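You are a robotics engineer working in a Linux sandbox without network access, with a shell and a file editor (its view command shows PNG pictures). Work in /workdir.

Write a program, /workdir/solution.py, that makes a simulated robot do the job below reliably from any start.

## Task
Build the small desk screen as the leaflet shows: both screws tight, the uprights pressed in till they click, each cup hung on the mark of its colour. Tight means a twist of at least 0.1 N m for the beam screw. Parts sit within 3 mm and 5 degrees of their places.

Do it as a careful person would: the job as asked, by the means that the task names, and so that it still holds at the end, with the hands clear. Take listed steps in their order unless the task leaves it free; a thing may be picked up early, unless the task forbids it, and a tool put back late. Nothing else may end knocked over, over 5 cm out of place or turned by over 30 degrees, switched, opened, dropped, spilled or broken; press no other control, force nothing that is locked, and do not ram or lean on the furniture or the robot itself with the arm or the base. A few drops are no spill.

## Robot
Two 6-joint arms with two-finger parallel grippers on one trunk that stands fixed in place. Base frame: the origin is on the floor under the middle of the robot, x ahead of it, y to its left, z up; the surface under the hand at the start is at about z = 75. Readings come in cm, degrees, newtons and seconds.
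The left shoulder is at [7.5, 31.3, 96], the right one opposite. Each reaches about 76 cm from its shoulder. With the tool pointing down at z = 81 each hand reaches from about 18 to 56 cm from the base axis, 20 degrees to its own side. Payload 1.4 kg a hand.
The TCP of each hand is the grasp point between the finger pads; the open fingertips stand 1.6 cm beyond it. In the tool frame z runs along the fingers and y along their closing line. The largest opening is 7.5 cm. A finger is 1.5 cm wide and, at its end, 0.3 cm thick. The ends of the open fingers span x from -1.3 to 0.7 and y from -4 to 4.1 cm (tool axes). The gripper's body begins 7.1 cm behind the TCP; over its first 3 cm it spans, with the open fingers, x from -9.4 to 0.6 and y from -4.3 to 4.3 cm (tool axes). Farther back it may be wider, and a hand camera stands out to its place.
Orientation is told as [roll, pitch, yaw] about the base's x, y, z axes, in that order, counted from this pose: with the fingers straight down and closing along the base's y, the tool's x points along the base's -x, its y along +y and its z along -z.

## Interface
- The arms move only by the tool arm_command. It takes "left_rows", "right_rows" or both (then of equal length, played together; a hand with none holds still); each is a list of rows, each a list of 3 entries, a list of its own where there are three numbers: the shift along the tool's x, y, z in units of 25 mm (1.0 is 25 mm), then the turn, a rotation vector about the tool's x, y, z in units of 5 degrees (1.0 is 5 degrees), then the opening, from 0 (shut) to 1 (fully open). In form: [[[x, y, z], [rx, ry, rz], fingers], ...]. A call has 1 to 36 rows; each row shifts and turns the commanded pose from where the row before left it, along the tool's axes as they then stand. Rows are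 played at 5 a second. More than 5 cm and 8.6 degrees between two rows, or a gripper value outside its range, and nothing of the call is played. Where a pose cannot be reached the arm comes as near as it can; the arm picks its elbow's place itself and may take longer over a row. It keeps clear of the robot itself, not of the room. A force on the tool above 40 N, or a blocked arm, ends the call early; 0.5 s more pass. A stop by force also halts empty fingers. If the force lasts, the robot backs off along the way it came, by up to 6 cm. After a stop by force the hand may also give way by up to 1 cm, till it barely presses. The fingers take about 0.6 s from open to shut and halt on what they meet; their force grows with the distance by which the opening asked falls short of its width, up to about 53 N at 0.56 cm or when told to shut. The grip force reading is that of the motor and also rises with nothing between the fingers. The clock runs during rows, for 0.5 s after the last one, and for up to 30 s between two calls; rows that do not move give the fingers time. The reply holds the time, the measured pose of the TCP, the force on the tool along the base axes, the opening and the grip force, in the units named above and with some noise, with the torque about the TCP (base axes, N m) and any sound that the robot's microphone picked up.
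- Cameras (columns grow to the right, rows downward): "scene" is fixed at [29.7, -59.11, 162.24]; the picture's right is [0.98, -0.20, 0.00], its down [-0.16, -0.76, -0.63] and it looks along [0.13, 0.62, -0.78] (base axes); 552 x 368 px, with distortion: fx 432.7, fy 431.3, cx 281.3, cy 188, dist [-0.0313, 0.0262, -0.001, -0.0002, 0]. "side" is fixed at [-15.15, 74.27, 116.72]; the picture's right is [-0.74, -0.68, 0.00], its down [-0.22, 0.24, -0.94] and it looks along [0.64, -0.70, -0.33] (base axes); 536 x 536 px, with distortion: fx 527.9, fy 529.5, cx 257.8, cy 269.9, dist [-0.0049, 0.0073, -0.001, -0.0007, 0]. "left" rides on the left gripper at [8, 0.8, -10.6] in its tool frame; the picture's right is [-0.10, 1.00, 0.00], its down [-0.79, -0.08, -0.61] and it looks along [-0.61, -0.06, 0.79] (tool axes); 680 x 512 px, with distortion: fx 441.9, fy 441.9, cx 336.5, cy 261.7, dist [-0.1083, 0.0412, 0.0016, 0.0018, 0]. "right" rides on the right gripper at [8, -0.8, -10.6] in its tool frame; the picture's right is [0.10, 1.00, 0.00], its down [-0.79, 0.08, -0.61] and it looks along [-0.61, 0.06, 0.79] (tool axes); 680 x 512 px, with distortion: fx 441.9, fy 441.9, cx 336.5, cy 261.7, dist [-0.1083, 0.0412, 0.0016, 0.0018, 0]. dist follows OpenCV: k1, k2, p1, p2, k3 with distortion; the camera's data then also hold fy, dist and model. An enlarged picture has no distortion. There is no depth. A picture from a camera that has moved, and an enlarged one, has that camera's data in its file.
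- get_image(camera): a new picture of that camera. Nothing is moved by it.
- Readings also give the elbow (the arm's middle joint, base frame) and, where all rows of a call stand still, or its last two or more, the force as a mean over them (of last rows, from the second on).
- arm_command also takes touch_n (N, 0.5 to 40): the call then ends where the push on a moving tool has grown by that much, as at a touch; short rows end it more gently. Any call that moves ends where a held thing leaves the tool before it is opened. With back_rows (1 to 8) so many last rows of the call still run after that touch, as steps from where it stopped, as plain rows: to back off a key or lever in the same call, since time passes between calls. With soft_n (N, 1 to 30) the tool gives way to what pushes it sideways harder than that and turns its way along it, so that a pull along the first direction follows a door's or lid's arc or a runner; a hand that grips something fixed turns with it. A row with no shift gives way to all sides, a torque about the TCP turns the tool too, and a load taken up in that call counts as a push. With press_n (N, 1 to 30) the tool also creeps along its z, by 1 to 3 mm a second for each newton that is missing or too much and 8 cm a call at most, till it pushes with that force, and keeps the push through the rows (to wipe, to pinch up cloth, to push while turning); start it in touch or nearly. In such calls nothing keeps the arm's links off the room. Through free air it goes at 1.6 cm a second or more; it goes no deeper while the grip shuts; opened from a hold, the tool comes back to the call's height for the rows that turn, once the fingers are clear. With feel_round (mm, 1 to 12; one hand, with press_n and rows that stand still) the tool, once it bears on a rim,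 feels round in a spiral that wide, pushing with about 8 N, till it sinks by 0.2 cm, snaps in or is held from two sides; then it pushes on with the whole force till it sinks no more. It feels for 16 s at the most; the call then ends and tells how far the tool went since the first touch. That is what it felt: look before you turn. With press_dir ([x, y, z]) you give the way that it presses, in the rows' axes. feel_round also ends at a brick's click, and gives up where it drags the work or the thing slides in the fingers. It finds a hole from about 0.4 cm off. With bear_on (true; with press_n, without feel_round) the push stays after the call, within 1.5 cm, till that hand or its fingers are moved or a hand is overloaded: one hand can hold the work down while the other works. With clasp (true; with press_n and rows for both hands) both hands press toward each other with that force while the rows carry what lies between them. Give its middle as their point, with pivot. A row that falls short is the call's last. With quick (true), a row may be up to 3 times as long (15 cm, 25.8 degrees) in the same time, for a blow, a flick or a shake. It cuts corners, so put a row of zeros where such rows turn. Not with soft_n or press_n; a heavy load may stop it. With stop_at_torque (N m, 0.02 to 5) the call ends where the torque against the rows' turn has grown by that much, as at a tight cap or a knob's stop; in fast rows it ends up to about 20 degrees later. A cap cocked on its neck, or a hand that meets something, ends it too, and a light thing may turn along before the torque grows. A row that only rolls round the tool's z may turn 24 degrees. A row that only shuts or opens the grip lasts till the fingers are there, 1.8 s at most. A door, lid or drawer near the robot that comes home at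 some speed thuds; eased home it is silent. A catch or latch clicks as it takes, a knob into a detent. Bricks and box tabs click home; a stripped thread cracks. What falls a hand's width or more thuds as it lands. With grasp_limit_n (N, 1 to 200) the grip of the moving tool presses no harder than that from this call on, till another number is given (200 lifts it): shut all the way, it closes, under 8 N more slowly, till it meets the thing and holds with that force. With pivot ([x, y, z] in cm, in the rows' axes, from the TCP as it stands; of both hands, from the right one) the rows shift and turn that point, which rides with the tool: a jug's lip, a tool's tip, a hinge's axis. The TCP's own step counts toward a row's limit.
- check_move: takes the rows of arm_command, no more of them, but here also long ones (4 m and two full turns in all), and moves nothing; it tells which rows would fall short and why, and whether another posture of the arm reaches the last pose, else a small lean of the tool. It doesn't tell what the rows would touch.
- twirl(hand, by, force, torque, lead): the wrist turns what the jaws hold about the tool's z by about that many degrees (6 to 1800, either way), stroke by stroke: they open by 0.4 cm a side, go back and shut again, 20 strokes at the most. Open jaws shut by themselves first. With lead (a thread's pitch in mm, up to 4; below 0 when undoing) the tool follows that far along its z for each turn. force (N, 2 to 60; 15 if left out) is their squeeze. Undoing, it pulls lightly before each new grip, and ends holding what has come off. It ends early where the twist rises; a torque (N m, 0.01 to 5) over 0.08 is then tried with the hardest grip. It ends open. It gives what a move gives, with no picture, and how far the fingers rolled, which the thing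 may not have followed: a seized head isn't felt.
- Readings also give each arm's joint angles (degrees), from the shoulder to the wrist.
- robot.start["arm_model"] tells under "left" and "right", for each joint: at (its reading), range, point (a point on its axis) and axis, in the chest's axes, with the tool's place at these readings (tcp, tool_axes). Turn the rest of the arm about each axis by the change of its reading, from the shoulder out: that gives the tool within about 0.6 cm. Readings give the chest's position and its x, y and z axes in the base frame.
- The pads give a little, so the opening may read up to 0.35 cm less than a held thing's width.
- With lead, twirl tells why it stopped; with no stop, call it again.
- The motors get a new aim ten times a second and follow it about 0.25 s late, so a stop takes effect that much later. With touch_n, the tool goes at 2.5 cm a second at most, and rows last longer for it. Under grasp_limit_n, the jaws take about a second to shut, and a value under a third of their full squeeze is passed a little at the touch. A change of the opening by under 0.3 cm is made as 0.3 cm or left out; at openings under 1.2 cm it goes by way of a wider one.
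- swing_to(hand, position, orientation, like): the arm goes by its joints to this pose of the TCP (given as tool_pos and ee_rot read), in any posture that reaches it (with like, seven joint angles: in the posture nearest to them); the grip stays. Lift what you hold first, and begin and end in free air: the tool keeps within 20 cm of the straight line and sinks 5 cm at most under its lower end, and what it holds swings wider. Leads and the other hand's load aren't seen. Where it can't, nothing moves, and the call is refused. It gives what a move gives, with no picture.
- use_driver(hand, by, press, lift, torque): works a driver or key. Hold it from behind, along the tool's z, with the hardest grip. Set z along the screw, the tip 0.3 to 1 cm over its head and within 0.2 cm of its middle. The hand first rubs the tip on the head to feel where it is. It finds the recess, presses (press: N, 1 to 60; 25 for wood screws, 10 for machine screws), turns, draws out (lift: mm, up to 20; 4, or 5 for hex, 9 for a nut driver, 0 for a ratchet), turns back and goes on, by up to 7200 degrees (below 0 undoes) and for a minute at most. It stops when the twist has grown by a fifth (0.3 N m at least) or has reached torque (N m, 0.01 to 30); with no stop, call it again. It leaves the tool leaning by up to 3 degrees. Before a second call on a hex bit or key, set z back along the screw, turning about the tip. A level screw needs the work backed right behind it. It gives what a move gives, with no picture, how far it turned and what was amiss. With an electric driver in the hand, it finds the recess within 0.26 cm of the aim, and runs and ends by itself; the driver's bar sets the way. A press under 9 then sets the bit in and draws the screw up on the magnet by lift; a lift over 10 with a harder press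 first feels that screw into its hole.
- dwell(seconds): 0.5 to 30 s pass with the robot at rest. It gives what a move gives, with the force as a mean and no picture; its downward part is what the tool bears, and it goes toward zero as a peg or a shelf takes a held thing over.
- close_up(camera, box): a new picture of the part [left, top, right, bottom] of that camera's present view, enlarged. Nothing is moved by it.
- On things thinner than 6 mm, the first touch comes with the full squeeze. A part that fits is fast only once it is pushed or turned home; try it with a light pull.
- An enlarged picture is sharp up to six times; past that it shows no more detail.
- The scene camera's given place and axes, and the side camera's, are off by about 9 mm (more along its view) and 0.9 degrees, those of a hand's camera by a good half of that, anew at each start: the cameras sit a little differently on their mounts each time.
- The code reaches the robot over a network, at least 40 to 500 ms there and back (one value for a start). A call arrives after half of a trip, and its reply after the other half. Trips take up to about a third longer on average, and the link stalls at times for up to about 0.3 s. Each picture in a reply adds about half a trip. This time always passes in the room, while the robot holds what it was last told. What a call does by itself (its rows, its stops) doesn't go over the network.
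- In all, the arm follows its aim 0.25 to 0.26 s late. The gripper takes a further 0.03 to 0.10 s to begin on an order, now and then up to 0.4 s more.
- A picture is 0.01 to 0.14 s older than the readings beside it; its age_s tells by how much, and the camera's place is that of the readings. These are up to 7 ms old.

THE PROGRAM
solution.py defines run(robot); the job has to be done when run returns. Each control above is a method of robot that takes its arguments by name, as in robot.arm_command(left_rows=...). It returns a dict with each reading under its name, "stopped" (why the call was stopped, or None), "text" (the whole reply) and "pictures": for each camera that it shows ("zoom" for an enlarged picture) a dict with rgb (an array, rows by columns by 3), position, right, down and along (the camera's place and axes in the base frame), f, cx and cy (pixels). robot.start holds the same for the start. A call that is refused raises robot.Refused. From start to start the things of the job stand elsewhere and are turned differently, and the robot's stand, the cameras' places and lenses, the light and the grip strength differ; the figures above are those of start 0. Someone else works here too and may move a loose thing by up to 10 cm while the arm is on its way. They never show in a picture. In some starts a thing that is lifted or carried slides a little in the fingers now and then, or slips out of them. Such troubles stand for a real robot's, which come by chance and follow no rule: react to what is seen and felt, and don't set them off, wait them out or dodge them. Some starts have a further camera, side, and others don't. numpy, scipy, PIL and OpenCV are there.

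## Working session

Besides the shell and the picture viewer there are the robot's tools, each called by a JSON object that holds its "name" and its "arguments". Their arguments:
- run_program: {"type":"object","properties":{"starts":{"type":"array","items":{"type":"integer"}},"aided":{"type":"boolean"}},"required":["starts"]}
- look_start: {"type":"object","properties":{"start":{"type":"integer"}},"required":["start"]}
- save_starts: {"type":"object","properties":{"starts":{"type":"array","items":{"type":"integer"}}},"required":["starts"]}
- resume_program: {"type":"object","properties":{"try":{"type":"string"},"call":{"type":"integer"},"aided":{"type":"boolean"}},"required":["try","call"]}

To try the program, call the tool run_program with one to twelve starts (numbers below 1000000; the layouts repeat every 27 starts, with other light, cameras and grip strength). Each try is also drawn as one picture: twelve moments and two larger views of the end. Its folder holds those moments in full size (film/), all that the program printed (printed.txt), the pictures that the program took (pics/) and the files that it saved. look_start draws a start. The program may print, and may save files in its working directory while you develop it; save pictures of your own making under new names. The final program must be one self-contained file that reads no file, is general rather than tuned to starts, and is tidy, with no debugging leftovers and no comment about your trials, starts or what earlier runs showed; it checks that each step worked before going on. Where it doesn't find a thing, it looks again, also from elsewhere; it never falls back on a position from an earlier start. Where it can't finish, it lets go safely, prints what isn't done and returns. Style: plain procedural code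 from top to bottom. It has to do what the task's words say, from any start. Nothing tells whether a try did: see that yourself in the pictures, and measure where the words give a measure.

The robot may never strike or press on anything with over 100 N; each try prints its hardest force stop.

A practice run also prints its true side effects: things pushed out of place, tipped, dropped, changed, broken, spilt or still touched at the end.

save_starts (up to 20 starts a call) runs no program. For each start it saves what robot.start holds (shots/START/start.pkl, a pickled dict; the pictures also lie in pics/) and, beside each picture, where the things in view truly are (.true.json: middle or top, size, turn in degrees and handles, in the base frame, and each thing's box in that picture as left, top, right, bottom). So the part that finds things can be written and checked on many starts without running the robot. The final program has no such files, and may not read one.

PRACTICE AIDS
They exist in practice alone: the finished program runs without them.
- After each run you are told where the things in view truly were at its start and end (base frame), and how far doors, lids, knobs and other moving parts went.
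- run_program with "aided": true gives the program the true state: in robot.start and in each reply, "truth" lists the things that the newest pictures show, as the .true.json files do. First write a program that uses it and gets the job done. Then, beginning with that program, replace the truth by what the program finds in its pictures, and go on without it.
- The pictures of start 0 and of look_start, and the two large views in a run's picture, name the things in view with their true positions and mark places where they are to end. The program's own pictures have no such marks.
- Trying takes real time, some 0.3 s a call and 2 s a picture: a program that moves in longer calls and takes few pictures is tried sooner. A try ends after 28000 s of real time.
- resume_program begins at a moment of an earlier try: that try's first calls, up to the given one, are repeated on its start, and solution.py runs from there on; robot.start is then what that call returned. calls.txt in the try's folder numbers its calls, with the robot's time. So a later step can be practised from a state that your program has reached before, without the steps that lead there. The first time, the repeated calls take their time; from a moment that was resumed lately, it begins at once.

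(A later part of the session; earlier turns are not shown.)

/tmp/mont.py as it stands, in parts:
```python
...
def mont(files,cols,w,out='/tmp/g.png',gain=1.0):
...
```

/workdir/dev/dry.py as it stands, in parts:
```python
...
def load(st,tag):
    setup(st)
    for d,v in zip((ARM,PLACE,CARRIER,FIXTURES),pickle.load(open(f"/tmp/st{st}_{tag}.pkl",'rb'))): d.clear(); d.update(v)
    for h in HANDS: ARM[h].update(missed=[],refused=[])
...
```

View /tmp/g.png

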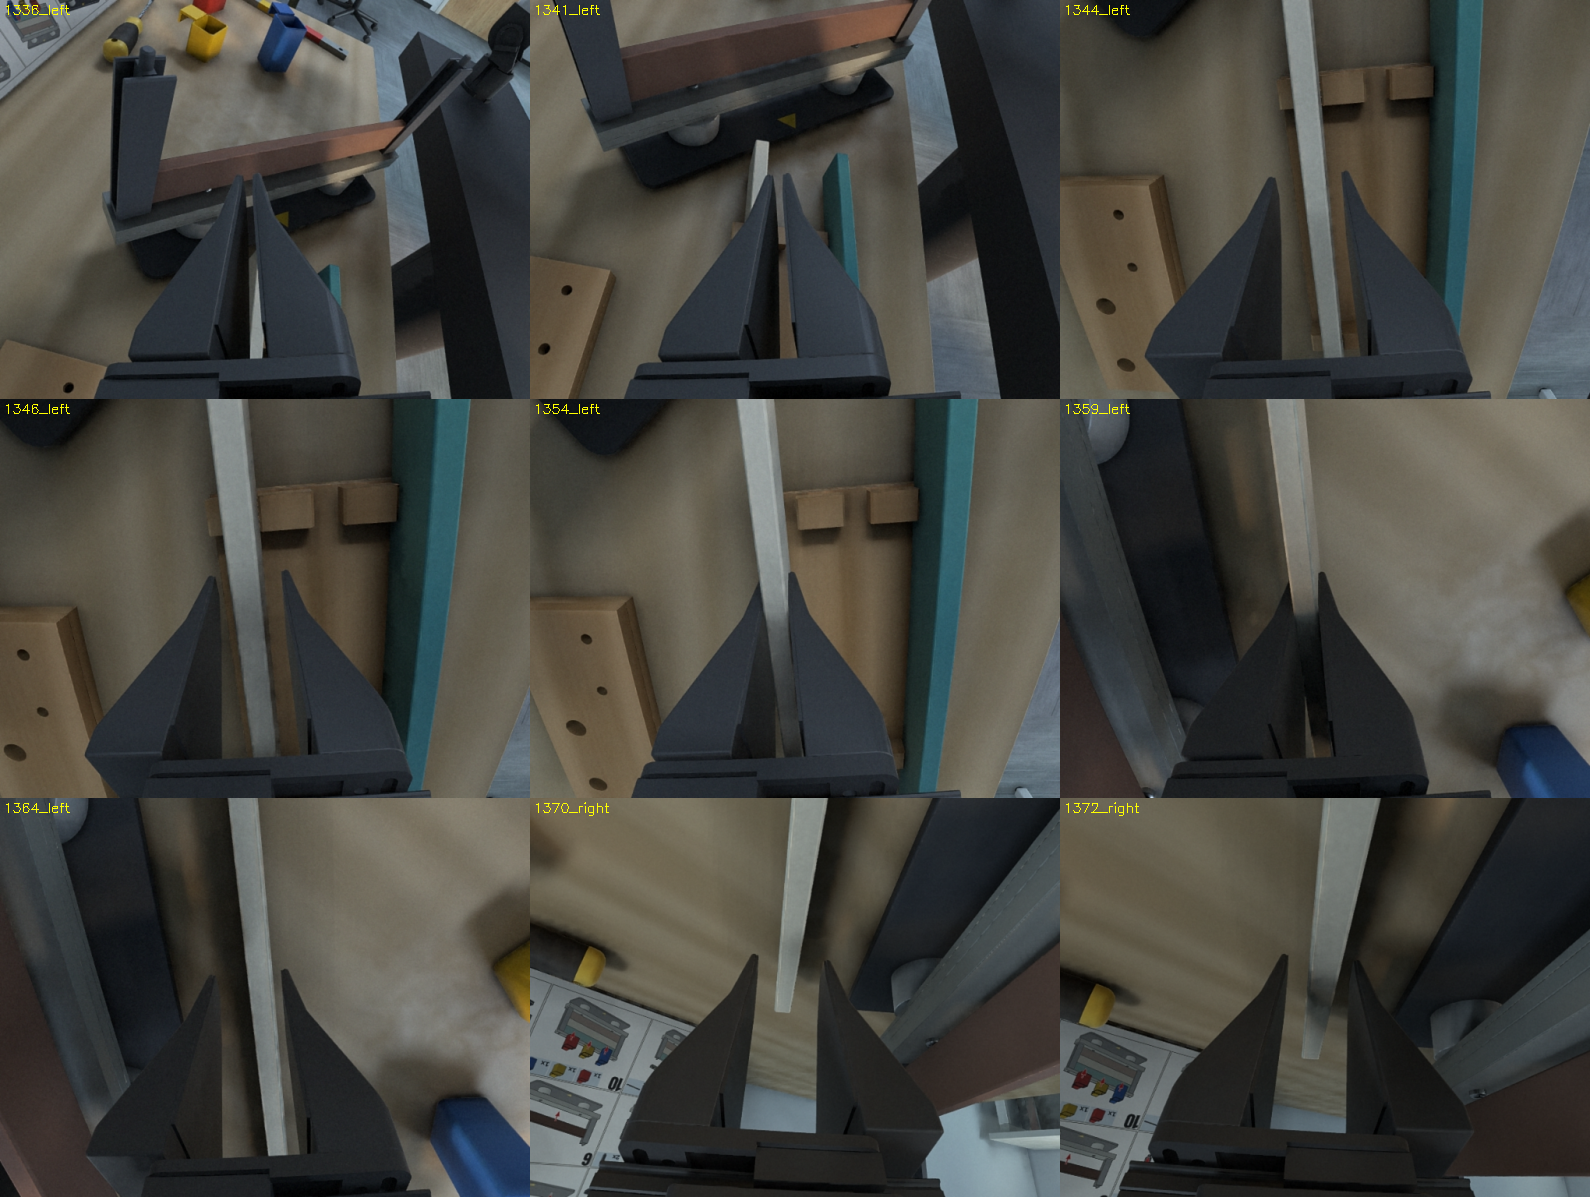

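```bash
cd /workdir/dev; cat x6.py; ls; cat mk.py; python3 mk.py devrun x6
```

```text
def body(robot):
    begin_belief(robot.start); begin_driving(robot); ok=survey(robot); robot.get_image(camera='scene'); trace('RESULT',ok,[n for n in LAID_OUT if n not in PLACE],against_truth())
def run(robot): harness(robot,body)
belief.py
build.py
cal1.py
cal2.py
cal3.py
cal4.py
cal5.py
cal6.py
cal7.py
cal8.py
cal9.py
devlib.py
devrun.py
dry.py
e1.py
ed.py
find.py
fing.pkl
geo.py
grasp.py
handle.py
haul.py
kin.pkl
kin.py
lay.py
look.py
map.py
mate.py
mg
mk.py
mont.py
move.py
off.py
offl.py
old
old035
old036
old037
ortho.py
parts.py
plan.py
screw.py
see.py
shapes.py
steps.py
survey.py
t1.py
t10.py
t11.py
t12.py
t13.py
t14.py
t15.py
t16.py
t17.py
t18.py
t19.py
t2.py
t20.py
t21.py
t22.py
t23.py
t24.py
t3.py
t30.py
t31.py
t4.py
t40.py
t41.py
t42.py
t5.py
t50.py
t51.py
t52.py
t53.py
t54.py
t55.py
t56.py
t57.py
t58.py
t59.py
t6.py
t60.py
t61.py
t62.py
t63.py
t7.py
t8.py
t9.py
trace0.py
tv
unused.py
x1.py
x2.py
x3.py
x4.py
x5.py
x6.py
x7.py
import sys,re
MODS='geo shapes see kin parts belief find move plan look survey grasp handle haul mate screw build'.split()
args=sys.argv[1:]
final='--final' in args
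args=[a for a in args if a!='--final']
out=''
for f in ([] if final else ['trace0'])+MODS+args:
    s=open('/workdir/dev/'+f+'.py').read()
    s=re.sub(r'(?m)^from \w+ import \*\n','',s)
    if final: s=re.sub(r'(?m)^.*#dbg\n','',s)
    out+=('\n\n' if out else '')+s
if final: out=out.replace('def job(robot):','def run(robot):')
open('/workdir/solution.py','w').write(out)
```

{"name": "run_program", "arguments": {"starts": [95], "aided": true}}

```text
start 95: the program ran to its end; ended at 118 s after 53 calls; force stops 0; side effects: none; picture: runs/056_start95/film.png
truly, at the start (base frame, cm): screen foot middle [61.9, 8.7, 77.4], turned -91.0 degrees; round spacer middle [73.2, 26.6, 76.5], turned 160.0 degrees; round spacer middle [61.0, 40.1, 76.5], turned -153.0 degrees; short beam middle [41.8, -16.1, 76.2], turned -87.0 degrees; felt slat middle [32.5, 28.3, 77.8], turned -85.0 degrees; felt slat middle [36.3, 28.7, 77.8], turned -85.0 degrees; felt slat middle [28.7, 28.0, 77.8], turned -85.0 degrees; top rail middle [29.5, -11.3, 75.7], turned -89.0 degrees; pen cup middle [52.7, -13.7, 79.4], turned -87.0 degrees; clip cup middle [53.9, -22.1, 77.7], turned -106.0 degrees; note cup middle [57.1, -37.0, 78.4], turned -114.0 degrees; grooved upright middle [52.4, 40.7, 84.5], turned -89.0 degrees; beam screw middle [49.6, 27.1, 77.2], turned -179.0 degrees; grooved upright middle [52.5, 34.7, 84.5], turned -89.0 degrees; slat rest middle [32.5, 28.3, 76.0], turned -85.0 degrees; fittings block middle [51.0, 34.4, 76.1], turned -89.0 degrees
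truly, at the end (base frame, cm): screen foot middle [61.9, 8.7, 77.4], turned -91.0 degrees; round spacer middle [73.2, 26.6, 76.5], turned 160.0 degrees; round spacer middle [61.0, 40.1, 76.5], turned -153.0 degrees; short beam middle [41.8, -16.1, 76.2], turned -87.0 degrees; felt slat middle [32.5, 28.3, 77.8], turned -85.0 degrees; felt slat middle [36.3, 28.7, 77.8], turned -85.0 degrees; felt slat middle [28.7, 28.0, 77.8], turned -85.0 degrees; top rail middle [29.5, -11.3, 75.7], turned -89.0 degrees; pen cup middle [52.7, -13.7, 79.4], turned -87.0 degrees; clip cup middle [53.9, -22.1, 77.7], turned -106.0 degrees; note cup middle [57.1, -37.0, 78.4], turned -114.0 degrees; beam screw middle [49.5, 31.1, 77.2], turned -179.0 degrees; grooved upright middle [52.4, 40.7, 84.5], turned -89.0 degrees; beam screw middle [49.6, 27.1, 77.2], turned -179.0 degrees; grooved upright middle [52.5, 34.7, 84.5], turned -89.0 degrees; fittings block middle [51.0, 34.4, 76.1], turned -89.0 degrees
```

```bash
cd /workdir; cp final_054.py solution.py; cd runs/056_start95; cut -c1-330 trace.txt | grep -n "beige\|RESULT" | head -40; grep RESULT trace.txt | tr ')' '\n' | grep slat; ls *.jpg | tr '\n' ' '
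```

```text
31:   likely beige slat 0.43 ([39.71 -11.74 92.62] [42.56 -11.70 -86.70] [42.73 -14.46 -86.74])
32:   discover beige slat [39.71 -11.74] 92.62 0.00 67 share 0.60 colour 0.85 False 0.26 merit 0.60
33:   discover beige slat [42.56 -11.70] -86.70 0.00 68 share 0.75 colour 0.86 False 0.10 merit 0.75
34:   discover beige slat [42.73 -14.46] -86.74 0.00 68 share 0.70 colour 0.89 False 6.08 merit 0.70
67:   likely beige slat 0.29 ([35.43 28.27 98.29] [37.22 28.52 91.18] [37.43 1.77 -89.34])
68:   discover beige slat [35.43 28.27] 98.29 0.00 30 share 0.97 colour 0.85 False 1.29 merit 0.97
69:   discover beige slat [37.22 28.52] 91.18 0.00 30 share 1.00 colour 0.86 False 2.33 merit 1.00
70:   discover beige slat [37.43 1.77] -89.34 0.00 142 share 0.45 colour 0.01 True 5.15 merit 0.23
93:   likely beige slat 0.51 ([36.34 28.47 95.17] [37.59 14.68 94.87] [37.34 17.33 -85.41])
94:   discover beige slat [36.34 28.47] 95.17 0.00 109 share 0.98 colour 0.99 False 0.04 merit 0.98
95:   discover beige slat [37.59 14.68] 94.87 0.00 157 share 0.61 colour 0.50 True 1.19 merit 0.61
96:   discover beige slat [37.34 17.33] -85.41 0.00 147 share 0.68 colour 0.54 True 0.07 merit 0.68
117:   likely beige slat 0.22 ([21.40 -17.53 89.06] [21.19 -39.02 91.43] [30.59 -26.36 -87.70])
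118:   discover beige slat [21.40 -17.53] 89.06 0.00 65 share 0.40 colour 0.14 False 2.57 merit 0.26
119:   discover beige slat [21.19 -39.02] 91.43 0.00 79 share 0.36 colour 0.63 False 0.29 merit 0.36
120:   discover beige slat [30.59 -26.36] -87.70 0.00 115 share 0.41 colour 0.36 False 0.04 merit 0.35
142:   likely beige slat 0.86 ([36.47 28.64 -84.74])
143:   discover beige slat [36.47 28.64] -84.74 0.00 180 share 0.97 colour 0.81 True 0.09 merit 0.97
189:   follow right beige slat 42 0.95 0.01 [-0.00 0.00 -0.00 0.00 -0.00 -0.00] 
202:   follow left beige slat 120 0.99 0.56 [-0.00 -0.01 0.00 0.01 0.00 -0.00] 
215:   follow right beige slat 23 0.97 0.11 [-0.00 0.01 -0.00 -0.00 0.00 0.00] 
228:   follow left beige slat 200 0.94 0.27 [0.01 0.01 -0.00 0.01 -0.00 0.01] 
235:   follow left beige slat 55 0.96 2.15 [0.01 -0.02 0.03 -0.02 -0.00 0.07] 
246:   follow left beige slat 83 0.97 0.13 [0.00 -0.00 0.00 -0.00 0.01 0.02] 
255:   follow left beige slat 149 1.00 0.91 [-0.00 -0.01 0.01 0.01 -0.00 0.01] 
259:RESULT True (group) ((foot [0.01 -0.04 -0.00] -0.03 0) (rail [-0.01 -0.10 0.01] 0.26 0) (spacer 1 [-0.02 -0.10 -0.00] 0.00 0) (beam [-0.02 -0.03 -0.00] 0.13 0) (pen [-0.03 -0.02 -0.00] 0.18 0) (clip [-0.04 -0.06 0.00] -0.11 0) (teal slat [-0.02 -0.08 -0.00] 0.35 0) (beige slat [-0.07 -0.06 0.00] 0.32 0) (brown slat [-0.05 -0.00 
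 (teal slat [-0.02 -0.08 -0.00] 0.35 0
 (beige slat [-0.07 -0.06 0.00] 0.32 0
 (brown slat [-0.05 -0.00 0.00] 0.39 0
ov_0011_left.jpg ov_0015_right.jpg ov_0018_left.jpg ov_0021_right.jpg ov_0024_left.jpg ov_0027_right.jpg ov_0030_left.jpg ov_0034_right.jpg ov_0037_left.jpg ov_0040_right.jpg ov_0043_left.jpg ov_0046_left.jpg ov_0049_left.jpg ov_0052_left.jpg 
```

```bash
cd /workdir; sed -n 208,403p solution.py; sed -n 573,585p solution.py; sed -n 513,531p solution.py;  sed -n 1379,1579p solution.py
```

```text
# ---------------------------------------------------------------- fitting an outline to pictures

DIRECTIONS = 12
SWELLING = 0.02


def make_view(picture):
    """A picture with its lens, and for each edge direction the distance to the nearest such edge."""
    rgb = picture["rgb"].astype(np.float32)
    level = np.log(cv2.GaussianBlur(rgb, (0, 0), 1.2) + 0.25 * rgb.mean() + 2)
    gx = cv2.Sobel(level, cv2.CV_32F, 1, 0, scale=1 / 8)
    gy = cv2.Sobel(level, cv2.CV_32F, 0, 1, scale=1 / 8)
    channel = (gx * gx + gy * gy).argmax(2)[..., None]
    gx, gy = np.take_along_axis(gx, channel, 2)[..., 0], np.take_along_axis(gy, channel, 2)[..., 0]
    floor = max(0.006, 2.2 * np.percentile(np.hypot(gx, gy)[::3, ::3], 35))
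    edges = cv2.Canny((gx * 2e4).astype(np.int16), (gy * 2e4).astype(np.int16), floor * 2e4, floor * 4e4, L2gradient=True) > 0
    angle = np.arctan2(gy, gx) * DIRECTIONS / np.pi
    reach = [cv2.distanceTransform((~(edges & (abs(wrap(angle - k, DIRECTIONS)) < 1.1))).astype(np.uint8), cv2.DIST_L2, 3)
             for k in range(DIRECTIONS)]
    return {"smooth": cv2.GaussianBlur(rgb, (0, 0), 0.8), "reach": np.minimum(reach, 250).astype(np.uint8),
            "floor": floor, "dark": 0.25 * rgb.mean() + 2, "f": np.array([picture["f"], picture.get("fy", picture["f"])]),
            "centre": np.array([picture["cx"], picture["cy"]]), "dist": np.array(picture.get("dist", np.zeros(5))),
            "size": np.array(rgb.shape[1::-1])}


def project(view, points):
    """Pixels of points given in the camera's axes."""
    k1, k2, p1, p2, _ = view["dist"]
    depth = np.maximum(points[..., 2], 0.5)
    x, y = np.clip(points[..., 0] / depth, -3, 3), np.clip(points[..., 1] / depth, -3, 3)
    rr = x * x + y * y
    bend = 1 + k1 * rr + k2 * rr * rr
    return np.stack([x * bend + 2 * p1 * x * y + p2 * (rr + 2 * x * x),
                     y * bend + p1 * (rr + 2 * y * y) + 2 * p2 * x * y], -1) * view["f"] + view["centre"]


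def hidden(points, solids):
    """Which points a solid hides from the camera; solids are (pose, low corner, high corner, cuts)."""
    covered, length = np.zeros(len(points), bool), np.linalg.norm(points, axis=1)
    for T, low, high, cuts in solids:
        middle, size = apply(T, (low + high) / 2), np.linalg.norm(high - low) / 2
        along = np.clip(points @ middle / length, 0, length)
        near = np.flatnonzero((middle @ middle - along * (2 * points @ middle / length - along) < size ** 2) & ~covered)
        if len(near):
            planes = np.vstack([np.c_[np.eye(3), 0.02 - high], np.c_[-np.eye(3), low + 0.02], cuts]) @ inverse(T)
            rate = points[near] @ planes[:, :3].T + 1e-12
            meet = -planes[:, 3] / rate
            enter, leave = np.where(rate < 0, meet, 0).max(1), np.where(rate > 0, meet, 1).min(1)
            covered[near] = (np.minimum(leave, 1) - np.maximum(enter, 0)) * length[near] > 0.15
    return covered


def in_picture(view, points, border=4):
    at = project(view, points)
    return (points[..., 2] > 3) & (at > border).all(-1) & (at < view["size"] - 1 - border).all(-1)


def visible_edges(view, outline, T, solids, spacing=4.0, border=4):
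    """Edge points of an outline at pose T (in the camera's axes) that the picture should show."""
    rows = outline["edges"]
    eye = inverse(T)[:3, 3]
    sight = eye - rows[:, :3]
    distance = np.linalg.norm(sight, axis=1)
    sight /= distance[:, None]
    across = np.cross(rows[:, 3:6], sight)
    pixels = STEP * view["f"][0] * np.linalg.norm(across, axis=1) / distance
    stride = np.minimum(2 ** np.ceil(np.log2(np.maximum(spacing / (pixels + 1e-6), 1))), 32)
    first, second = (rows[:, 6:9] * sight).sum(1), (rows[:, 9:12] * sight).sum(1)
    round_side = ~rows[:, 6:9].any(1)
    keep = (rows[:, 14] % stride == 0) & (round_side | (np.maximum(first, second) > 0.04))
    corner = unit(rows[:, 6:9] + rows[:, 9:12])
    rim = round_side | (np.minimum(first, second) < 0)
    out = unit(across) * np.where((across * corner).sum(1) < 0, -1, 1)[:, None]
    nearness = np.clip(rows[:, 12] / (distance * np.linalg.norm(across, axis=1) + 1e-6), -0.9, 0.9)[:, None]
    out = np.sqrt(1 - nearness ** 2) * out + nearness * np.cross(unit(across), rows[:, 3:6])
    out = (np.where(rim[:, None], out, corner) * np.where(rows[:, 12:13] < 0, -1, 1))[keep]
    rows, rim = rows[keep], rim[keep]
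    local = rows[:, :3] + abs(rows[:, 12:13]) * out
    points = apply(T, local)
    keep = in_picture(view, points, border)
    keep[keep] = ~hidden(points[keep], [(T,) + s for s in outline["solids"]] + solids)
    weight = rows[:, 13] * np.where(rim | (rows[:, 12] < 0.05), 1.0, 0.3)
    return {"local": local[keep], "tangent": rows[keep, 3:6], "out": out[keep], "weight": weight[keep]}


def edge_pixels(view, edges, T):
    """Where the edge points fall, their normals there, and how the pixels follow a small motion of T."""
    local, R = edges["local"], T[:3, :3]
    points = apply(T, local)
    at = project(view, points)
    along = unit(project(view, points + 0.01 * edges["tangent"] @ R.T) - at)
    moves = np.concatenate([np.broadcast_to(np.eye(3), (len(local), 3, 3)),
                            np.radians(np.cross(np.eye(3), local[:, None, :]))], 1) @ R.T
    slope = (project(view, points[:, None, :] + 0.001 * moves) - at[:, None, :]) / 0.001
    return at, np.c_[-along[:, 1], along[:, 0]], slope, points[:, 2]


def edge_misses(view, at, normal):
    """Distance from each pixel to the nearest edge of the picture that runs the same way."""
    direction = np.round(np.arctan2(normal[..., 1], normal[..., 0]) * DIRECTIONS / np.pi).astype(int) % DIRECTIONS
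    u, v = np.moveaxis(np.clip(at + 0.5, 0, view["size"] - 1).astype(int), -1, 0)
    return view["reach"][direction, v, u].astype(np.float32)


def telling_weights(weight, rows, cover):
    """Weights that sum to one, half of them going by how much each point alone tells about the pose."""
    spread = np.linalg.inv(rows.T @ (rows * weight[:, None]) + np.linalg.inv(cover))
    leverage = weight * (rows @ spread * rows).sum(1)
    return (weight / weight.sum() + leverage / leverage.sum()) / 2


def search_pose(views, outline, T, cover, solids, rng):
    """Try many poses round T, spread as its covariance says, and narrow in on the best."""
    root, tables = np.linalg.cholesky(cover + 1e-9 * np.eye(6)), []
    for number, view in enumerate(views):
        edges = visible_edges(view, outline, T, solids, 8.0 if number else 5.0)
        at, normal, slope, depth = edge_pixels(view, edges, T)
        slope = np.einsum("ij,nik->njk", root, slope).reshape(-1, 12)
        tables.append(np.c_[at, normal, slope, edges["weight"], np.maximum(1.3, 0.03 * view["f"][0] / depth), 0 * depth + number])
    table = np.vstack(tables).astype(np.float32)
    if len(table) < 8:
        return T
    slope = table[:, 4:16].reshape(-1, 6, 2) / table[:, 17, None, None]
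    spread = np.sqrt((slope ** 2).sum((1, 2)).mean())
    if spread < 0.8:
        return T
    weight = telling_weights(table[:, 16], (slope * table[:, None, 2:4]).sum(2), np.eye(6) / 10)
    pick, weight = np.unique(np.searchsorted(np.cumsum(weight), (np.arange(320) + 0.5) / 321), return_counts=True)
    table, slope, weight = table[pick], slope[pick], weight / 320
    axes, sizes, _ = np.linalg.svd(slope.transpose(1, 0, 2).reshape(6, -1) / np.sqrt(len(pick)), full_matrices=False)
    tries = rng.normal(size=(3000, 6)) * 1.2
    for width in np.geomspace(max(spread / 4, 1.5), 1, 7):
        moved = table[:, :2] + np.tensordot(tries.astype(np.float32), slope, (1, 1)) * table[:, 17:18]
        misses = np.hstack([edge_misses(view, moved[:, table[:, 18] == number], table[table[:, 18] == number, 2:4])
                            for number, view in enumerate(views)])
        score = (1 / (1 + (misses / width / table[:, 17]) ** 2)) @ weight - 0.004 * (tries ** 2).sum(1)
        best = tries[np.argsort(-score)[:60]]
        steps = np.minimum(0.6, width / (sizes + 1e-6)) * rng.normal(size=(900, 6)) * rng.uniform(0.2, 1, (900, 1))
        tries = np.vstack([best, best[(rng.random(900) ** 2 * 60).astype(int)] + steps @ axes.T])
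    return T @ nudge(root @ best[0])


def find_edges(view, at, normal, reach):
    """For each point, the offset along its normal of the likeliest edge, and whether there is one."""
    offsets = np.arange(-2 * reach - 3, 2 * reach + 3.1) / 2
    along = np.c_[normal[:, 1], -normal[:, 0]]
    strip = at[:, None, :] + offsets[None, :, None] * normal[:, None, :]
    profile = sum(cv2.remap(view["smooth"], (strip + k * along[:, None, :]).astype(np.float32), None, cv2.INTER_CUBIC,
                            borderMode=cv2.BORDER_REPLICATE) for k in (-1.5, 0, 1.5)) / 3
    slope = np.linalg.norm(profile[:, 4:] - profile[:, :-4], axis=2) / 2 / np.sqrt(3)
    contrast = slope / (profile[:, 2:-2].mean(2) + view["dark"]) / view["floor"]
    before, here, after = slope[:, :-2], slope[:, 1:-1], slope[:, 2:]
    peak = (here >= before) & (here > after) & (contrast[:, 1:-1] > 0.8)
    place = offsets[3:-3] + 0.25 * (before - after) / np.minimum(before - 2 * here + after, -1e-6)
    merit = peak * np.minimum(contrast[:, 1:-1], 6) ** 0.5 * np.exp(-0.5 * (offsets[3:-3] / (0.5 * reach)) ** 2)
    best, index = merit.argmax(1), np.arange(len(at))
    return place[index, best], peak[index, best], np.minimum(contrast[:, 1:-1][index, best] / 3, 1)


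def measure_edges(view, edges, T, reach):
    """A table of edge points: how each follows the pose and a swelling of the thing, its offset, its weight in the fit,
    its weight in the outline and whether it was found."""
    at, normal, slope, depth = edge_pixels(view, edges, T)
    scale = view["f"][0] / depth
    offset, there, sharp = find_edges(view, at, normal, int(reach * np.clip(np.median(scale) / 40, 1, 2)))
    rows = np.einsum("nik,nk->ni", slope, normal)
    error = np.hypot(0.35, 0.012 * scale)
    width = np.maximum(0.4 * reach, 2 * error)
    weight = edges["weight"] * there * sharp / (1 + (offset / width) ** 2) ** 2 / error ** 2 * np.minimum(0.25, 3.3 / scale)
    found = there & (abs(offset) < np.maximum(1.2, 2.5 * error))
    return np.c_[rows, (rows[:, :3] * edges["out"]).sum(1), offset, weight, edges["weight"], found]


def refine_pose(views, outline, T, prior, cover, solids):
    """Pull the outline onto the edges of pictures taken from one place.

    Gives the pose, what the pictures say about it (a matrix and a vector of information),
    the share of the outline that was found, and the number of points looked for.
    """
    belief = np.linalg.inv(cover + 1e-9 * np.eye(6))
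    for stage, reach in enumerate((4, 4, 3, 2, 2)):
        if stage in (0, 2):
            shown = [(view, visible_edges(view, outline, T, solids)) for view in views]
        tables = [measure_edges(view, edges, T, reach) for view, edges in shown if len(edges["local"]) > 3]
        if not tables:
            return prior, np.zeros((6, 6)), np.zeros(6), 0.0, 0
        table = np.vstack(tables)
        sums = table[:, :7].T @ (table[:, :8] * table[:, 8:9])
        sums = sums[:6] - np.outer(sums[:6, 6], sums[6]) / (sums[6, 6] + 1 / SWELLING ** 2)
        matrix, vector = sums[:, :6], sums[:, 7]
        step = np.linalg.solve(matrix + belief, vector + belief @ gap(T, prior))
        T, vector = T @ nudge(step), vector - matrix @ step
    share = telling_weights(table[:, 9], table[:, :6], np.diag(np.repeat([0.05, 0.4], 3) ** 2)) @ table[:, 10]
    return T, matrix, vector, share, len(table)


def slat_shape(colour):
    low, high = (-16.68, -0.6, 0), (16.68, 0.6, 4.4)
    return shape([box(low, high)], [block_edges(low, high, 0.12, 0.6)], end_patches(colour, 13.5, 16.3, 0.15, 4.4), 180)


def rail_shape():
    low, high = (-19, -1.1, 0), (19, 1.1, 1.4)
    edges = [block_edges(low, high, 0.025, 0.4)] + [ring((x, 0, 1.4), 0.478, hole=True) for x in (-POST, POST)]
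    edges += [line((x + side, -1.1, 1.4), (x + side, 1.1, 1.4)) for x in (-MARK, 0, MARK) for side in (-2.2, 2.2)]
    patches = [patch(colour, (x - 1.7, -0.7, 1.4), (x + 1.7, 0.7, 1.4)) for colour, x in (("blue", -MARK), ("yellow", 0), ("red", MARK))]
    return shape([box(low, high)], edges, patches)


# ---------------------------------------------------------------- the parts of the kit
# Each part has its origin in the middle of the face that it rests on; long parts lie along x.
# The screen's front is on the foot's -y side, and a cup's hook points along the cup's +y.

STUD, POST, MARK = 10.0, 17.2, 10.5
CUPS = {"pen": (2.3, 3.35, 8.9), "clip": (2.5, 3.35, 5.4), "note": (2.9, 3.15, 6.9)}
HOOK, LIP = 2.68, 0.36
SPACERS, SCREWS, UPRIGHTS = ("spacer 1", "spacer 2"), ("screw 1", "screw 2"), ("upright 1", "upright 2")
SLATS = ("brown slat", "beige slat", "teal slat")
FITTINGS = {"screw 1": shift(7.26, -1.5, 3), "screw 2": shift(3.26, -1.5, 3),
            "upright 1": shift(-0.26, 1.5, 2.8), "upright 2": shift(-6.26, 1.5, 2.8)}


def end_patches(colour, near, far, half, z):
    """Patches on the top of a long part: one all along it and one at each end."""
    return [patch(colour, (a, -half, z), (b, half, z)) for a, b in ((-far, far), (-far, -near), (near, far))]


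def foot_shape():
# ---------------------------------------------------------------- looking


def take_view(robot, hand):
    loosen_arms(0.025)
    return make_view(robot.get_image(camera=hand)["pictures"][hand])


def take_close_views(robot, hand, view, spots):
    """Enlarged pictures round spots, each a point of the room and a radius."""
    views = []
    for point, radius in spots:
        point = apply(inverse(camera_pose(hand)), [point])
        half = np.clip(radius * view["f"][0] / max(point[0, 2], 1), 45, 200) * view["size"] / view["size"][1]
        if in_picture(view, point)[0] and half[1] < 200:
            middle = np.clip(project(view, point)[0], half, view["size"] - half)
            corners = np.r_[middle - half, middle + half].round().astype(int).tolist()
            views.append(make_view(robot.close_up(camera=hand, box=corners)["pictures"]["zoom"]))
    return views


def look(robot, hand, names, spots=()):
    """Take pictures with one hand and follow these things in them; tells the share of each that was seen."""
    view = take_view(robot, hand)
    views = [view] + take_close_views(robot, hand, view, spots)
    shares = {name: follow(hand, views, name, 0.5, True) for name in names}
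    return shares


def viewpoint(hand, points, distances, steepness, others=None, across=None, skip=(), margin=3.5):
    """Joint readings from which the hand's camera sees the points well, or None.

    The camera looks down at about the given steepness, across a given direction if one is given,
    and the arm keeps clear of the other one at each of the readings others.
    """
    count, middle = 10000, np.mean(points, 0)
    azimuth, rise = RANDOM.uniform(-np.pi, np.pi, count), np.radians(np.clip(RANDOM.normal(steepness, 15, count), 8, 88))
    sight = np.c_[np.cos(azimuth) * np.cos(rise), np.sin(azimuth) * np.cos(rise), -np.sin(rise)]
    distance = RANDOM.uniform(*distances, count)
    right = unit(np.cross(sight, Z))
    cameras = np.zeros((count, 4, 4)) + np.eye(4)
    aside = Rotation.from_euler("zyx", RANDOM.normal((0, 0, -17), (30, 14, 6), (count, 3)), degrees=True).as_matrix()
    cameras[:, :3, :3] = np.stack([right, np.cross(sight, right), sight], -1) @ aside
    cameras[:, :3, 3] = middle - sight * distance[:, None]
    reads, room = reading_for(hand, cameras @ inverse(ARM[hand]["mount"]))
    local = (np.array(points) - cameras[:, None, :3, 3]) @ cameras[:, :3, :3]
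    u, v = abs(local[..., 0]) / np.maximum(local[..., 2], 1), local[..., 1] / np.maximum(local[..., 2], 1)
    framed = ((u < 0.7) & (abs(v) < 0.54) & ((v < -0.16) | (u > 0.22 + 0.8 * v + ARM[hand]["width"] / 26))).mean(1)
    merit = 3 * framed - distance / 30 - abs(np.degrees(rise) - steepness) / 50
    merit -= (joint_distance(reads, ARM[hand]["read"]) + joint_distance(reads, HOME)) / 150
    if across is not None:
        merit += abs(np.cross(unit(sight * [1, 1, 0]), unit(across * [1, 1, 0]))[:, 2])
    ranked, order = np.array([k for k in np.argsort(-merit) if room[k] > 5]), []
    for first in range(0, min(len(ranked), 1200), 150):
        if len(order) < 20:
            some = ranked[first:first + 150]
            order += list(some[clearance(hand, reads[some], ARM[hand]["width"], surroundings(hand), load_points(hand), others) > margin])
    other = OTHER[hand]
    solids = body_solids(arm_frames(other, None if others is None else others[0]), ARM[other]["width"], True)
    solids += [(where(name),) + solid for name in PLACE if name not in skip for solid in SHAPES[name]["solids"]]
    order = order[:30]
    for k in order:
        merit[k] -= 3 * hidden(local[k], [(inverse(cameras[k]) @ solid[0],) + solid[1:] for solid in solids]).mean()
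    return reads[max(order, key=merit.__getitem__)] if order else None


# ---------------------------------------------------------------- looking for things

LAID_OUT = ["foot", "beam", "rail", *CUPS, *SLATS[::-1], *SPACERS, "group"]
ZONES = [("left", 58, 5), ("right", 38, -14), ("left", 60, 33), ("right", 52, -20), ("left", 35, 30)]
TUMBLES = {"spacer": [(X, 0), (X, 90)], "screw": [(X, 83)], "upright": [(X, 90), (Y, 90)], "slat": [(X, 90), (X, 0)],
           "beam": [(X, 0), (X, 90)], "rail": [(X, 0), (X, 90), (X, -90), (X, 180)], "cup": [(X, 0), (X, 90), (Y, 90), (Y, -90)]}
ON_THE_HOOK = {"pen": [(X, -72)], "clip": [(X, -56), (X, 174)], "note": [(X, -65), (X, 174)]}


def lying_ways(name, fallen=False):
    """The ways in which a part can be laid on the bare table, or can have fallen there."""
    turns = [spin(*tumble) for tumble in TUMBLES.get(kind_of(name), [(X, 0)]) + ON_THE_HOOK.get(name, []) * fallen]
    edges = SHAPES[name]["edges"]
    return [shift(z=TABLE - (apply(T, edges[:, :3])[:, 2] - edges[:, 12] * edges[:, 6:9].any(1)).min()) @ T for T in turns]


def search_from(robot, hand, points, distances, wanted, leeway, across=None):
    """Look at these points of the table, follow the known things there, drop finds that are belied and search for what is wanted."""
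    goal = viewpoint(hand, points, distances, 55, across=across, margin=2.2)
    if goal is None or not travel(robot, hand, goal):
        return
    view = take_view(robot, hand)
    for name in riders_of(None):
        follow(hand, [view], name, 0.65)
    matches = colour_matches(hand, view, leeway)
    for name, ways in wanted.items():
        if BORNE_OUT.get(name, 1) < 0.4:
            forget(name)
        if name not in PLACE:
            discover(hand, view, matches, name, ways)


def zone_points(x, y, depth=9, width=21):
    return [(x + a * depth, y + b * width, TABLE + 2) for a, b in product((-1, 0, 1), repeat=2)]


def nearer_hand(point):
    hand = "left" if point[1] > 0 else "right"
    return OTHER[hand] if held_by(hand) else hand


def seek(robot, wanted, zones, rounds):
    """Search the zones for things, given with the ways they may lie, and look closer at whatever was only glimpsed.

    With each round, more allowance is made for uneven light.
    """
    GLIMPSES.clear()
    for number, (hand, points) in enumerate(rounds * zones):
        if all(name in PLACE for name in wanted):
            break
        leeway = (0.1, 0.5, 0.8, 1.1)[number // len(zones)]
        search_from(robot, hand, points, (30, 60), wanted, leeway, None if number < len(zones) else RANDOM.normal(size=3))
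        for name in list(wanted) * ((number + 1) % len(zones) == 0):
            for _, place in sorted(GLIMPSES.pop(name, []), key=lambda glimpse: -glimpse[0])[:3]:
                if name not in PLACE:
                    points = apply(place, 1.15 * outer_points(name))
                    search_from(robot, nearer_hand(place[:3, 3]), points[RANDOM.integers(len(points), size=24)], (22, 55), wanted, leeway)
    return all(name in PLACE for name in wanted)


def is_confirmed(robot, name):
    """Look at a thing that was just found from another side, and forget it if it doesn't fit from there."""
    points, hand = apply(where(name), 1.15 * outer_points(name)), nearer_hand(where(name)[:3, 3])
    sight = (where(name) - camera_pose(hand))[:3, 3]
    goal = viewpoint(hand, points[RANDOM.integers(len(points), size=24)], (22, 55), 50, across=sight, skip=[name], margin=2.2)
    if goal is not None and travel(robot, hand, goal):
        view = take_view(robot, hand)
        for other in riders_of(None):
            if not follow(hand, [view], other, 0.62) and other == name:
                forget(name)
    return name in PLACE


def find_things(robot, wanted, *searches):
    """Seek things by one search after another, and anew where a second picture doesn't bear them out; tells whether all were found."""
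    for last_try in (False, False, True):
        found = any(seek(robot, wanted, zones, rounds) for zones, rounds in searches)
        if not found or last_try or all([BORNE_OUT.get(name, 0) > 0.65 or is_confirmed(robot, name) for name in wanted]):
            return found


def ungroup(base, riders):
    """Tell a thing and the parts that ride on it apart."""
    believe(base, "group", np.eye(4), np.zeros(6))
    attach(base, None)
    forget("group")
    for name, place in riders.items():
        believe(name, base, place, [0.05, 0.05, 0.03, 1, 1, 2] if base == "block" else [0.04, 0.04, 0.04, 0.3, 0.3, 0.3])


def table_zones():
    return [(hand, zone_points(x, y)) for hand, x, y in ZONES]


def survey(robot):
    """Find all the parts, keeping above whatever may stand on the table."""
    FIXTURES["unseen"] = (np.eye(4), [box((24, -55, TABLE), (80, 60, 93))])
    for hand in HANDS:
        set_grip(robot, hand, 5)
        follow_fingers(hand, take_view(robot, hand))
        set_grip(robot, hand, 0.5)
    SHAPES["group"] = group_shape("block", FITTINGS)
    if not find_things(robot, {name: [shift(z=TABLE + 0.6 * (name in SLATS))] for name in LAID_OUT}, (table_zones(), 4)):
        return False
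    ungroup("block", FITTINGS)
    FIXTURES["rest"] = (sorted(map(where, SLATS), key=lambda T: T[0, 3])[1], REST)
    del FIXTURES["unseen"]
    return True


def find_again(robot, name):
    """Search for a thing that is no longer where it was, together with what rides on it; first near that place."""
    last, riders, ways = where(name), riders_of(name), lying_ways(name, True)
    if CARRIER[name] is None and tilt_of(last) < 8 and name != "foot":
        ways = [shift(z=last[2, 3])] + [way for way in ways if abs(way - shift(z=last[2, 3])).max() > 0.2]
    top = max(apply(where(other), outer_points(other))[:, 2].max() for other in [name, *riders])
    points = apply(last, outer_points(name))
    low, high = points.min(0) - 10, points.max(0) + 10
    FIXTURES["unseen"] = (np.eye(4), [box((*low[:2], TABLE), (*high[:2], TABLE + 7 if CARRIER[name] in HANDS else top))])
    for other in [*riders, name]:
        forget(other)
    target = "group" if riders else name
    SHAPES["group"] = group_shape(name, riders)
    near = zone_points(*last[:2, 3], *(high - low)[:2] / 3)
    zones = [(hand, near) for hand in (nearer_hand(last[:3, 3]), nearer_hand(last[:3, 3] + 20 * Y))]
    for hand in HANDS:
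        if not held_by(hand):
            set_grip(robot, hand, 0.5)
    found = find_things(robot, {target: ways}, (zones[:1], 2), (zones[1:] + table_zones(), 3))
    if found and riders:
        ungroup(name, riders)
    del FIXTURES["unseen"]
    return found
```

```bash
cd /workdir/runs; paste <(head -56 055_start95/calls.txt) <(head -56 056_start95/calls.txt) | head -60; for r in 055_start95 056_start95; do ls $r/pics | grep json | sort -n | head -22 | while read f; do echo -n "$f "; python3 -c "import json;print(json.load(open('$r/pics/$f'))['position'],end='; ')"; done; echo; done
```

```text
1 0.8 s swing_to	1 0.8 s swing_to
2 1.7 s swing_to	2 1.7 s swing_to
3 3.0 s arm_command	3 2.9 s arm_command
4 3.1 s get_image	4 3.1 s get_image
5 4.7 s arm_command	5 4.7 s arm_command
6 5.9 s arm_command	6 5.9 s arm_command
7 6.0 s get_image	7 6.0 s get_image
8 7.6 s arm_command	8 7.7 s arm_command
9 15.3 s arm_command	9 15.5 s arm_command
10 16.1 s swing_to	10 16.3 s swing_to
11 16.2 s get_image	11 16.5 s get_image
12 29.0 s arm_command	12 28.5 s arm_command
13 30.6 s arm_command	13 29.9 s arm_command
14 31.4 s swing_to	14 30.8 s swing_to
15 31.6 s get_image	15 30.9 s get_image
16 39.8 s arm_command	16 37.5 s arm_command
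17 40.6 s swing_to	17 38.3 s swing_to
18 40.8 s get_image	18 38.4 s get_image
19 46.3 s arm_command	19 46.4 s arm_command
20 47.1 s swing_to	20 47.2 s swing_to
21 47.3 s get_image	21 47.4 s get_image
22 52.1 s arm_command	22 53.7 s arm_command
23 53.0 s swing_to	23 54.6 s swing_to
24 53.1 s get_image	24 54.7 s get_image
25 58.4 s arm_command	25 60.4 s arm_command
26 59.2 s swing_to	26 61.3 s swing_to
27 59.3 s get_image	27 61.4 s get_image
28 63.4 s arm_command	28 67.5 s arm_command
29 64.2 s swing_to	29 68.3 s swing_to
30 64.3 s get_image	30 68.5 s get_image
31 70.1 s arm_command	31 77.8 s arm_command
32 71.0 s swing_to	32 82.7 s arm_command
33 71.1 s get_image	33 83.5 s swing_to
34 76.8 s arm_command	34 83.7 s get_image
35 77.7 s swing_to	35 88.2 s arm_command
36 77.8 s get_image	36 89.0 s swing_to
37 83.7 s arm_command	37 89.1 s get_image
38 84.6 s swing_to	38 93.7 s arm_command
39 84.7 s get_image	39 94.6 s swing_to
40 90.1 s arm_command	40 94.7 s get_image
41 91.0 s swing_to	41 99.2 s arm_command
42 91.1 s get_image	42 100.1 s swing_to
43 94.9 s arm_command	43 100.2 s get_image
44 95.8 s swing_to	44 105.8 s arm_command
45 95.9 s get_image	45 106.7 s swing_to
46 103.6 s arm_command	46 106.8 s get_image
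47 104.5 s swing_to	47 111.0 s arm_command
48 114.3 s arm_command	48 111.9 s swing_to
49 118.2 s arm_command	49 112.0 s get_image
50 119.0 s swing_to	50 116.1 s arm_command
51 119.2 s get_image	51 117.0 s swing_to
52 121.8 s arm_command	52 117.1 s get_image
53 122.0 s get_image	53 117.6 s get_image
54 124.6 s arm_command	
55 125.7 s arm_command	
56 126.9 s arm_command	
000_left.json [15.81, 50.4, 108.43]; 000_right.json [23.68, -10.91, 108.78]; 000_scene.json [64.23, 97.53, 176.5]; 000_side.json [5.44, -77.79, 117.07]; 004_left.json [15.81, 50.4, 108.44]; 008_right.json [23.7, -10.91, 108.79]; 013_left.json [38.35, 32.36, 115.51]; 018_right.json [26.64, -38.67, 114.96]; 022_left.json [38.0, 53.06, 114.59]; 026_right.json [27.71, -44.36, 116.06]; 030_left.json [33.61, 48.29, 116.71]; 034_left.json [20.71, 40.52, 110.74]; 038_left.json [23.08, 36.06, 111.54]; 042_right.json [32.31, -20.06, 112.71]; 046_left.json [40.46, 32.72, 112.04]; 050_left.json [41.81, 59.33, 112.82]; 054_right.json [35.06, -39.74, 102.25]; 058_right.json [39.2, -35.28, 98.39]; 066_right.json [30.59, -18.78, 91.77]; 069_right.json [30.46, -18.87, 88.91]; 077_right.json [30.63, -18.74, 91.43]; 082_right.json [37.18, -44.03, 90.79]; 
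000_left.json [15.81, 50.4, 108.43]; 000_right.json [23.68, -10.91, 108.78]; 000_scene.json [64.23, 97.53, 176.5]; 000_side.json [5.44, -77.79, 117.07]; 004_left.json [15.81, 50.4, 108.44]; 008_right.json [23.7, -10.91, 108.79]; 013_left.json [38.4, 32.41, 115.46]; 018_right.json [24.1, -31.22, 114.44]; 022_left.json [31.41, 43.71, 114.11]; 026_right.json [44.0, -9.62, 118.86]; 030_left.json [21.29, 52.94, 110.19]; 034_right.json [42.5, -22.16, 113.89]; 038_left.json [31.19, 33.77, 121.2]; 044_right.json [32.6, -37.53, 113.45]; 048_left.json [30.77, 48.36, 117.83]; 052_right.json [47.09, -40.81, 115.4]; 056_left.json [22.61, 42.38, 113.87]; 060_left.json [41.21, 50.42, 111.99]; 064_left.json [51.37, 31.39, 113.49]; 067_left.json [43.14, 51.64, 112.61]; 068_scene.json [64.23, 97.53, 176.5]; 
```

```bash
cd /workdir/dev; python3 - <<'EOF'
import mont
d='/workdir/runs/055_start95/pics/'
mont.mont([d+f for f in ['013_left.png','022_left.png','030_left.png','034_left.png','038_left.png','046_left.png','050_left.png']],3,600)
EOF
cat offl.py | head -60; cat t63.py | head -60
```

```text
from devrun import *
import json,glob,mont
np.set_printoptions(precision=2,suppress=True,linewidth=190)
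def picmap(run):
    calls=[int(l.split()[0]) for l in open(f'/workdir/runs/{run}/calls.txt') if 'get_image' in l or 'close_up' in l]
    fs=sorted((f for f in glob.glob(f'/workdir/runs/{run}/pics/*.json') if '/000_' not in f and 'true' not in f),key=lambda f:int(f.split('/')[-1].split('_')[0]))
    return dict(zip(calls[::-1],fs[::-1]))
def pic(run,n):
    f=picmap(run)[n]; p=json.load(open(f)); p['rgb']=cv2.imread(f[:-4]+'png')[...,::-1]; return p
def lastpics(run,call,k=4): return sorted(n for n in picmap(run) if n<=call)[-k:]
def cp(run,tag): restore(f'/workdir/runs/{run}/cp_{tag}.pkl'); return DEV['n']
def draw(view,items):
    im=view['smooth']; im=(255*(np.clip(im/np.percentile(im,99.5),0,1))**0.7).astype(np.uint8)[...,::-1].copy()
    for o,T,sol in items:
        e=visible_edges(view,o,T,sol,spacing=7)
        if len(e['local'])==0: continue
        at,n,_,_=edge_pixels(view,e,T); off,there,_=find_edges(view,at,n,3)
        for p,q,o_,ok in zip(at,n,off,there):
            cv2.circle(im,(int(p[0]*8),int(p[1]*8)),7,(0,255,0) if ok else (0,0,255),-1,cv2.LINE_AA,3)
            if ok: r=p+q*o_*10; cv2.line(im,(int(p[0]*8),int(p[1]*8)),(int(r[0]*8),int(r[1]*8)),(0,255,255),1,cv2.LINE_AA,3)
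    return im
from offl import *
n=cp('043_start64','survey')
view=make_view(pic('043_start64',11))
FIXTURES["unseen"]=(np.eye(4),[box((24,-55,TABLE),(80,60,93))]); FIXTURES.pop('rest',None)
for h in HANDS: ARM[h]['width']=0.5
ARM['right']['read']=HOME+[35*SIDE['right'],0,0,0,0,0]
name='teal slat'; place=where(name); forget(name); r0=ARM['left']['read'].copy()
def plain(goal):
    ARM['left']['read']=goal
    T=inverse(camera_pose('left'))@place; solids=solids_in_view('left',[name]); out=[]
    for colour,spots,_ in SHAPES[name]['patches']:
        points=apply(T,spots); a=in_picture(view,points,8); b=~hidden(points,solids)
        out.append((round(a.mean(),1),round(b.mean(),1),(a&b).mean()>0.7 and unit(points.mean(0))@camera_pose('left')[2,:3]<-0.5))
    ARM['left']['read']=r0
    return out
for variant,bonus in ((0,1),(0,2),(1,2)):
    BONUS[0]=bonus
    ok=0
    for k in range(12):
        pts=1.15*outer_points(name) if variant==0 else 1.1*np.vstack([s for _,s,_ in SHAPES[name]['patches']])
        pts=apply(place,pts)
        g=viewpoint('left',pts[RANDOM.integers(len(pts),size=24)],(22,55) if variant<2 else (30,60),55,margin=2.2)
        p=plain(g); ok+=all(x[2] for x in p)
        pass
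    print(variant,ok,'of 12')
```

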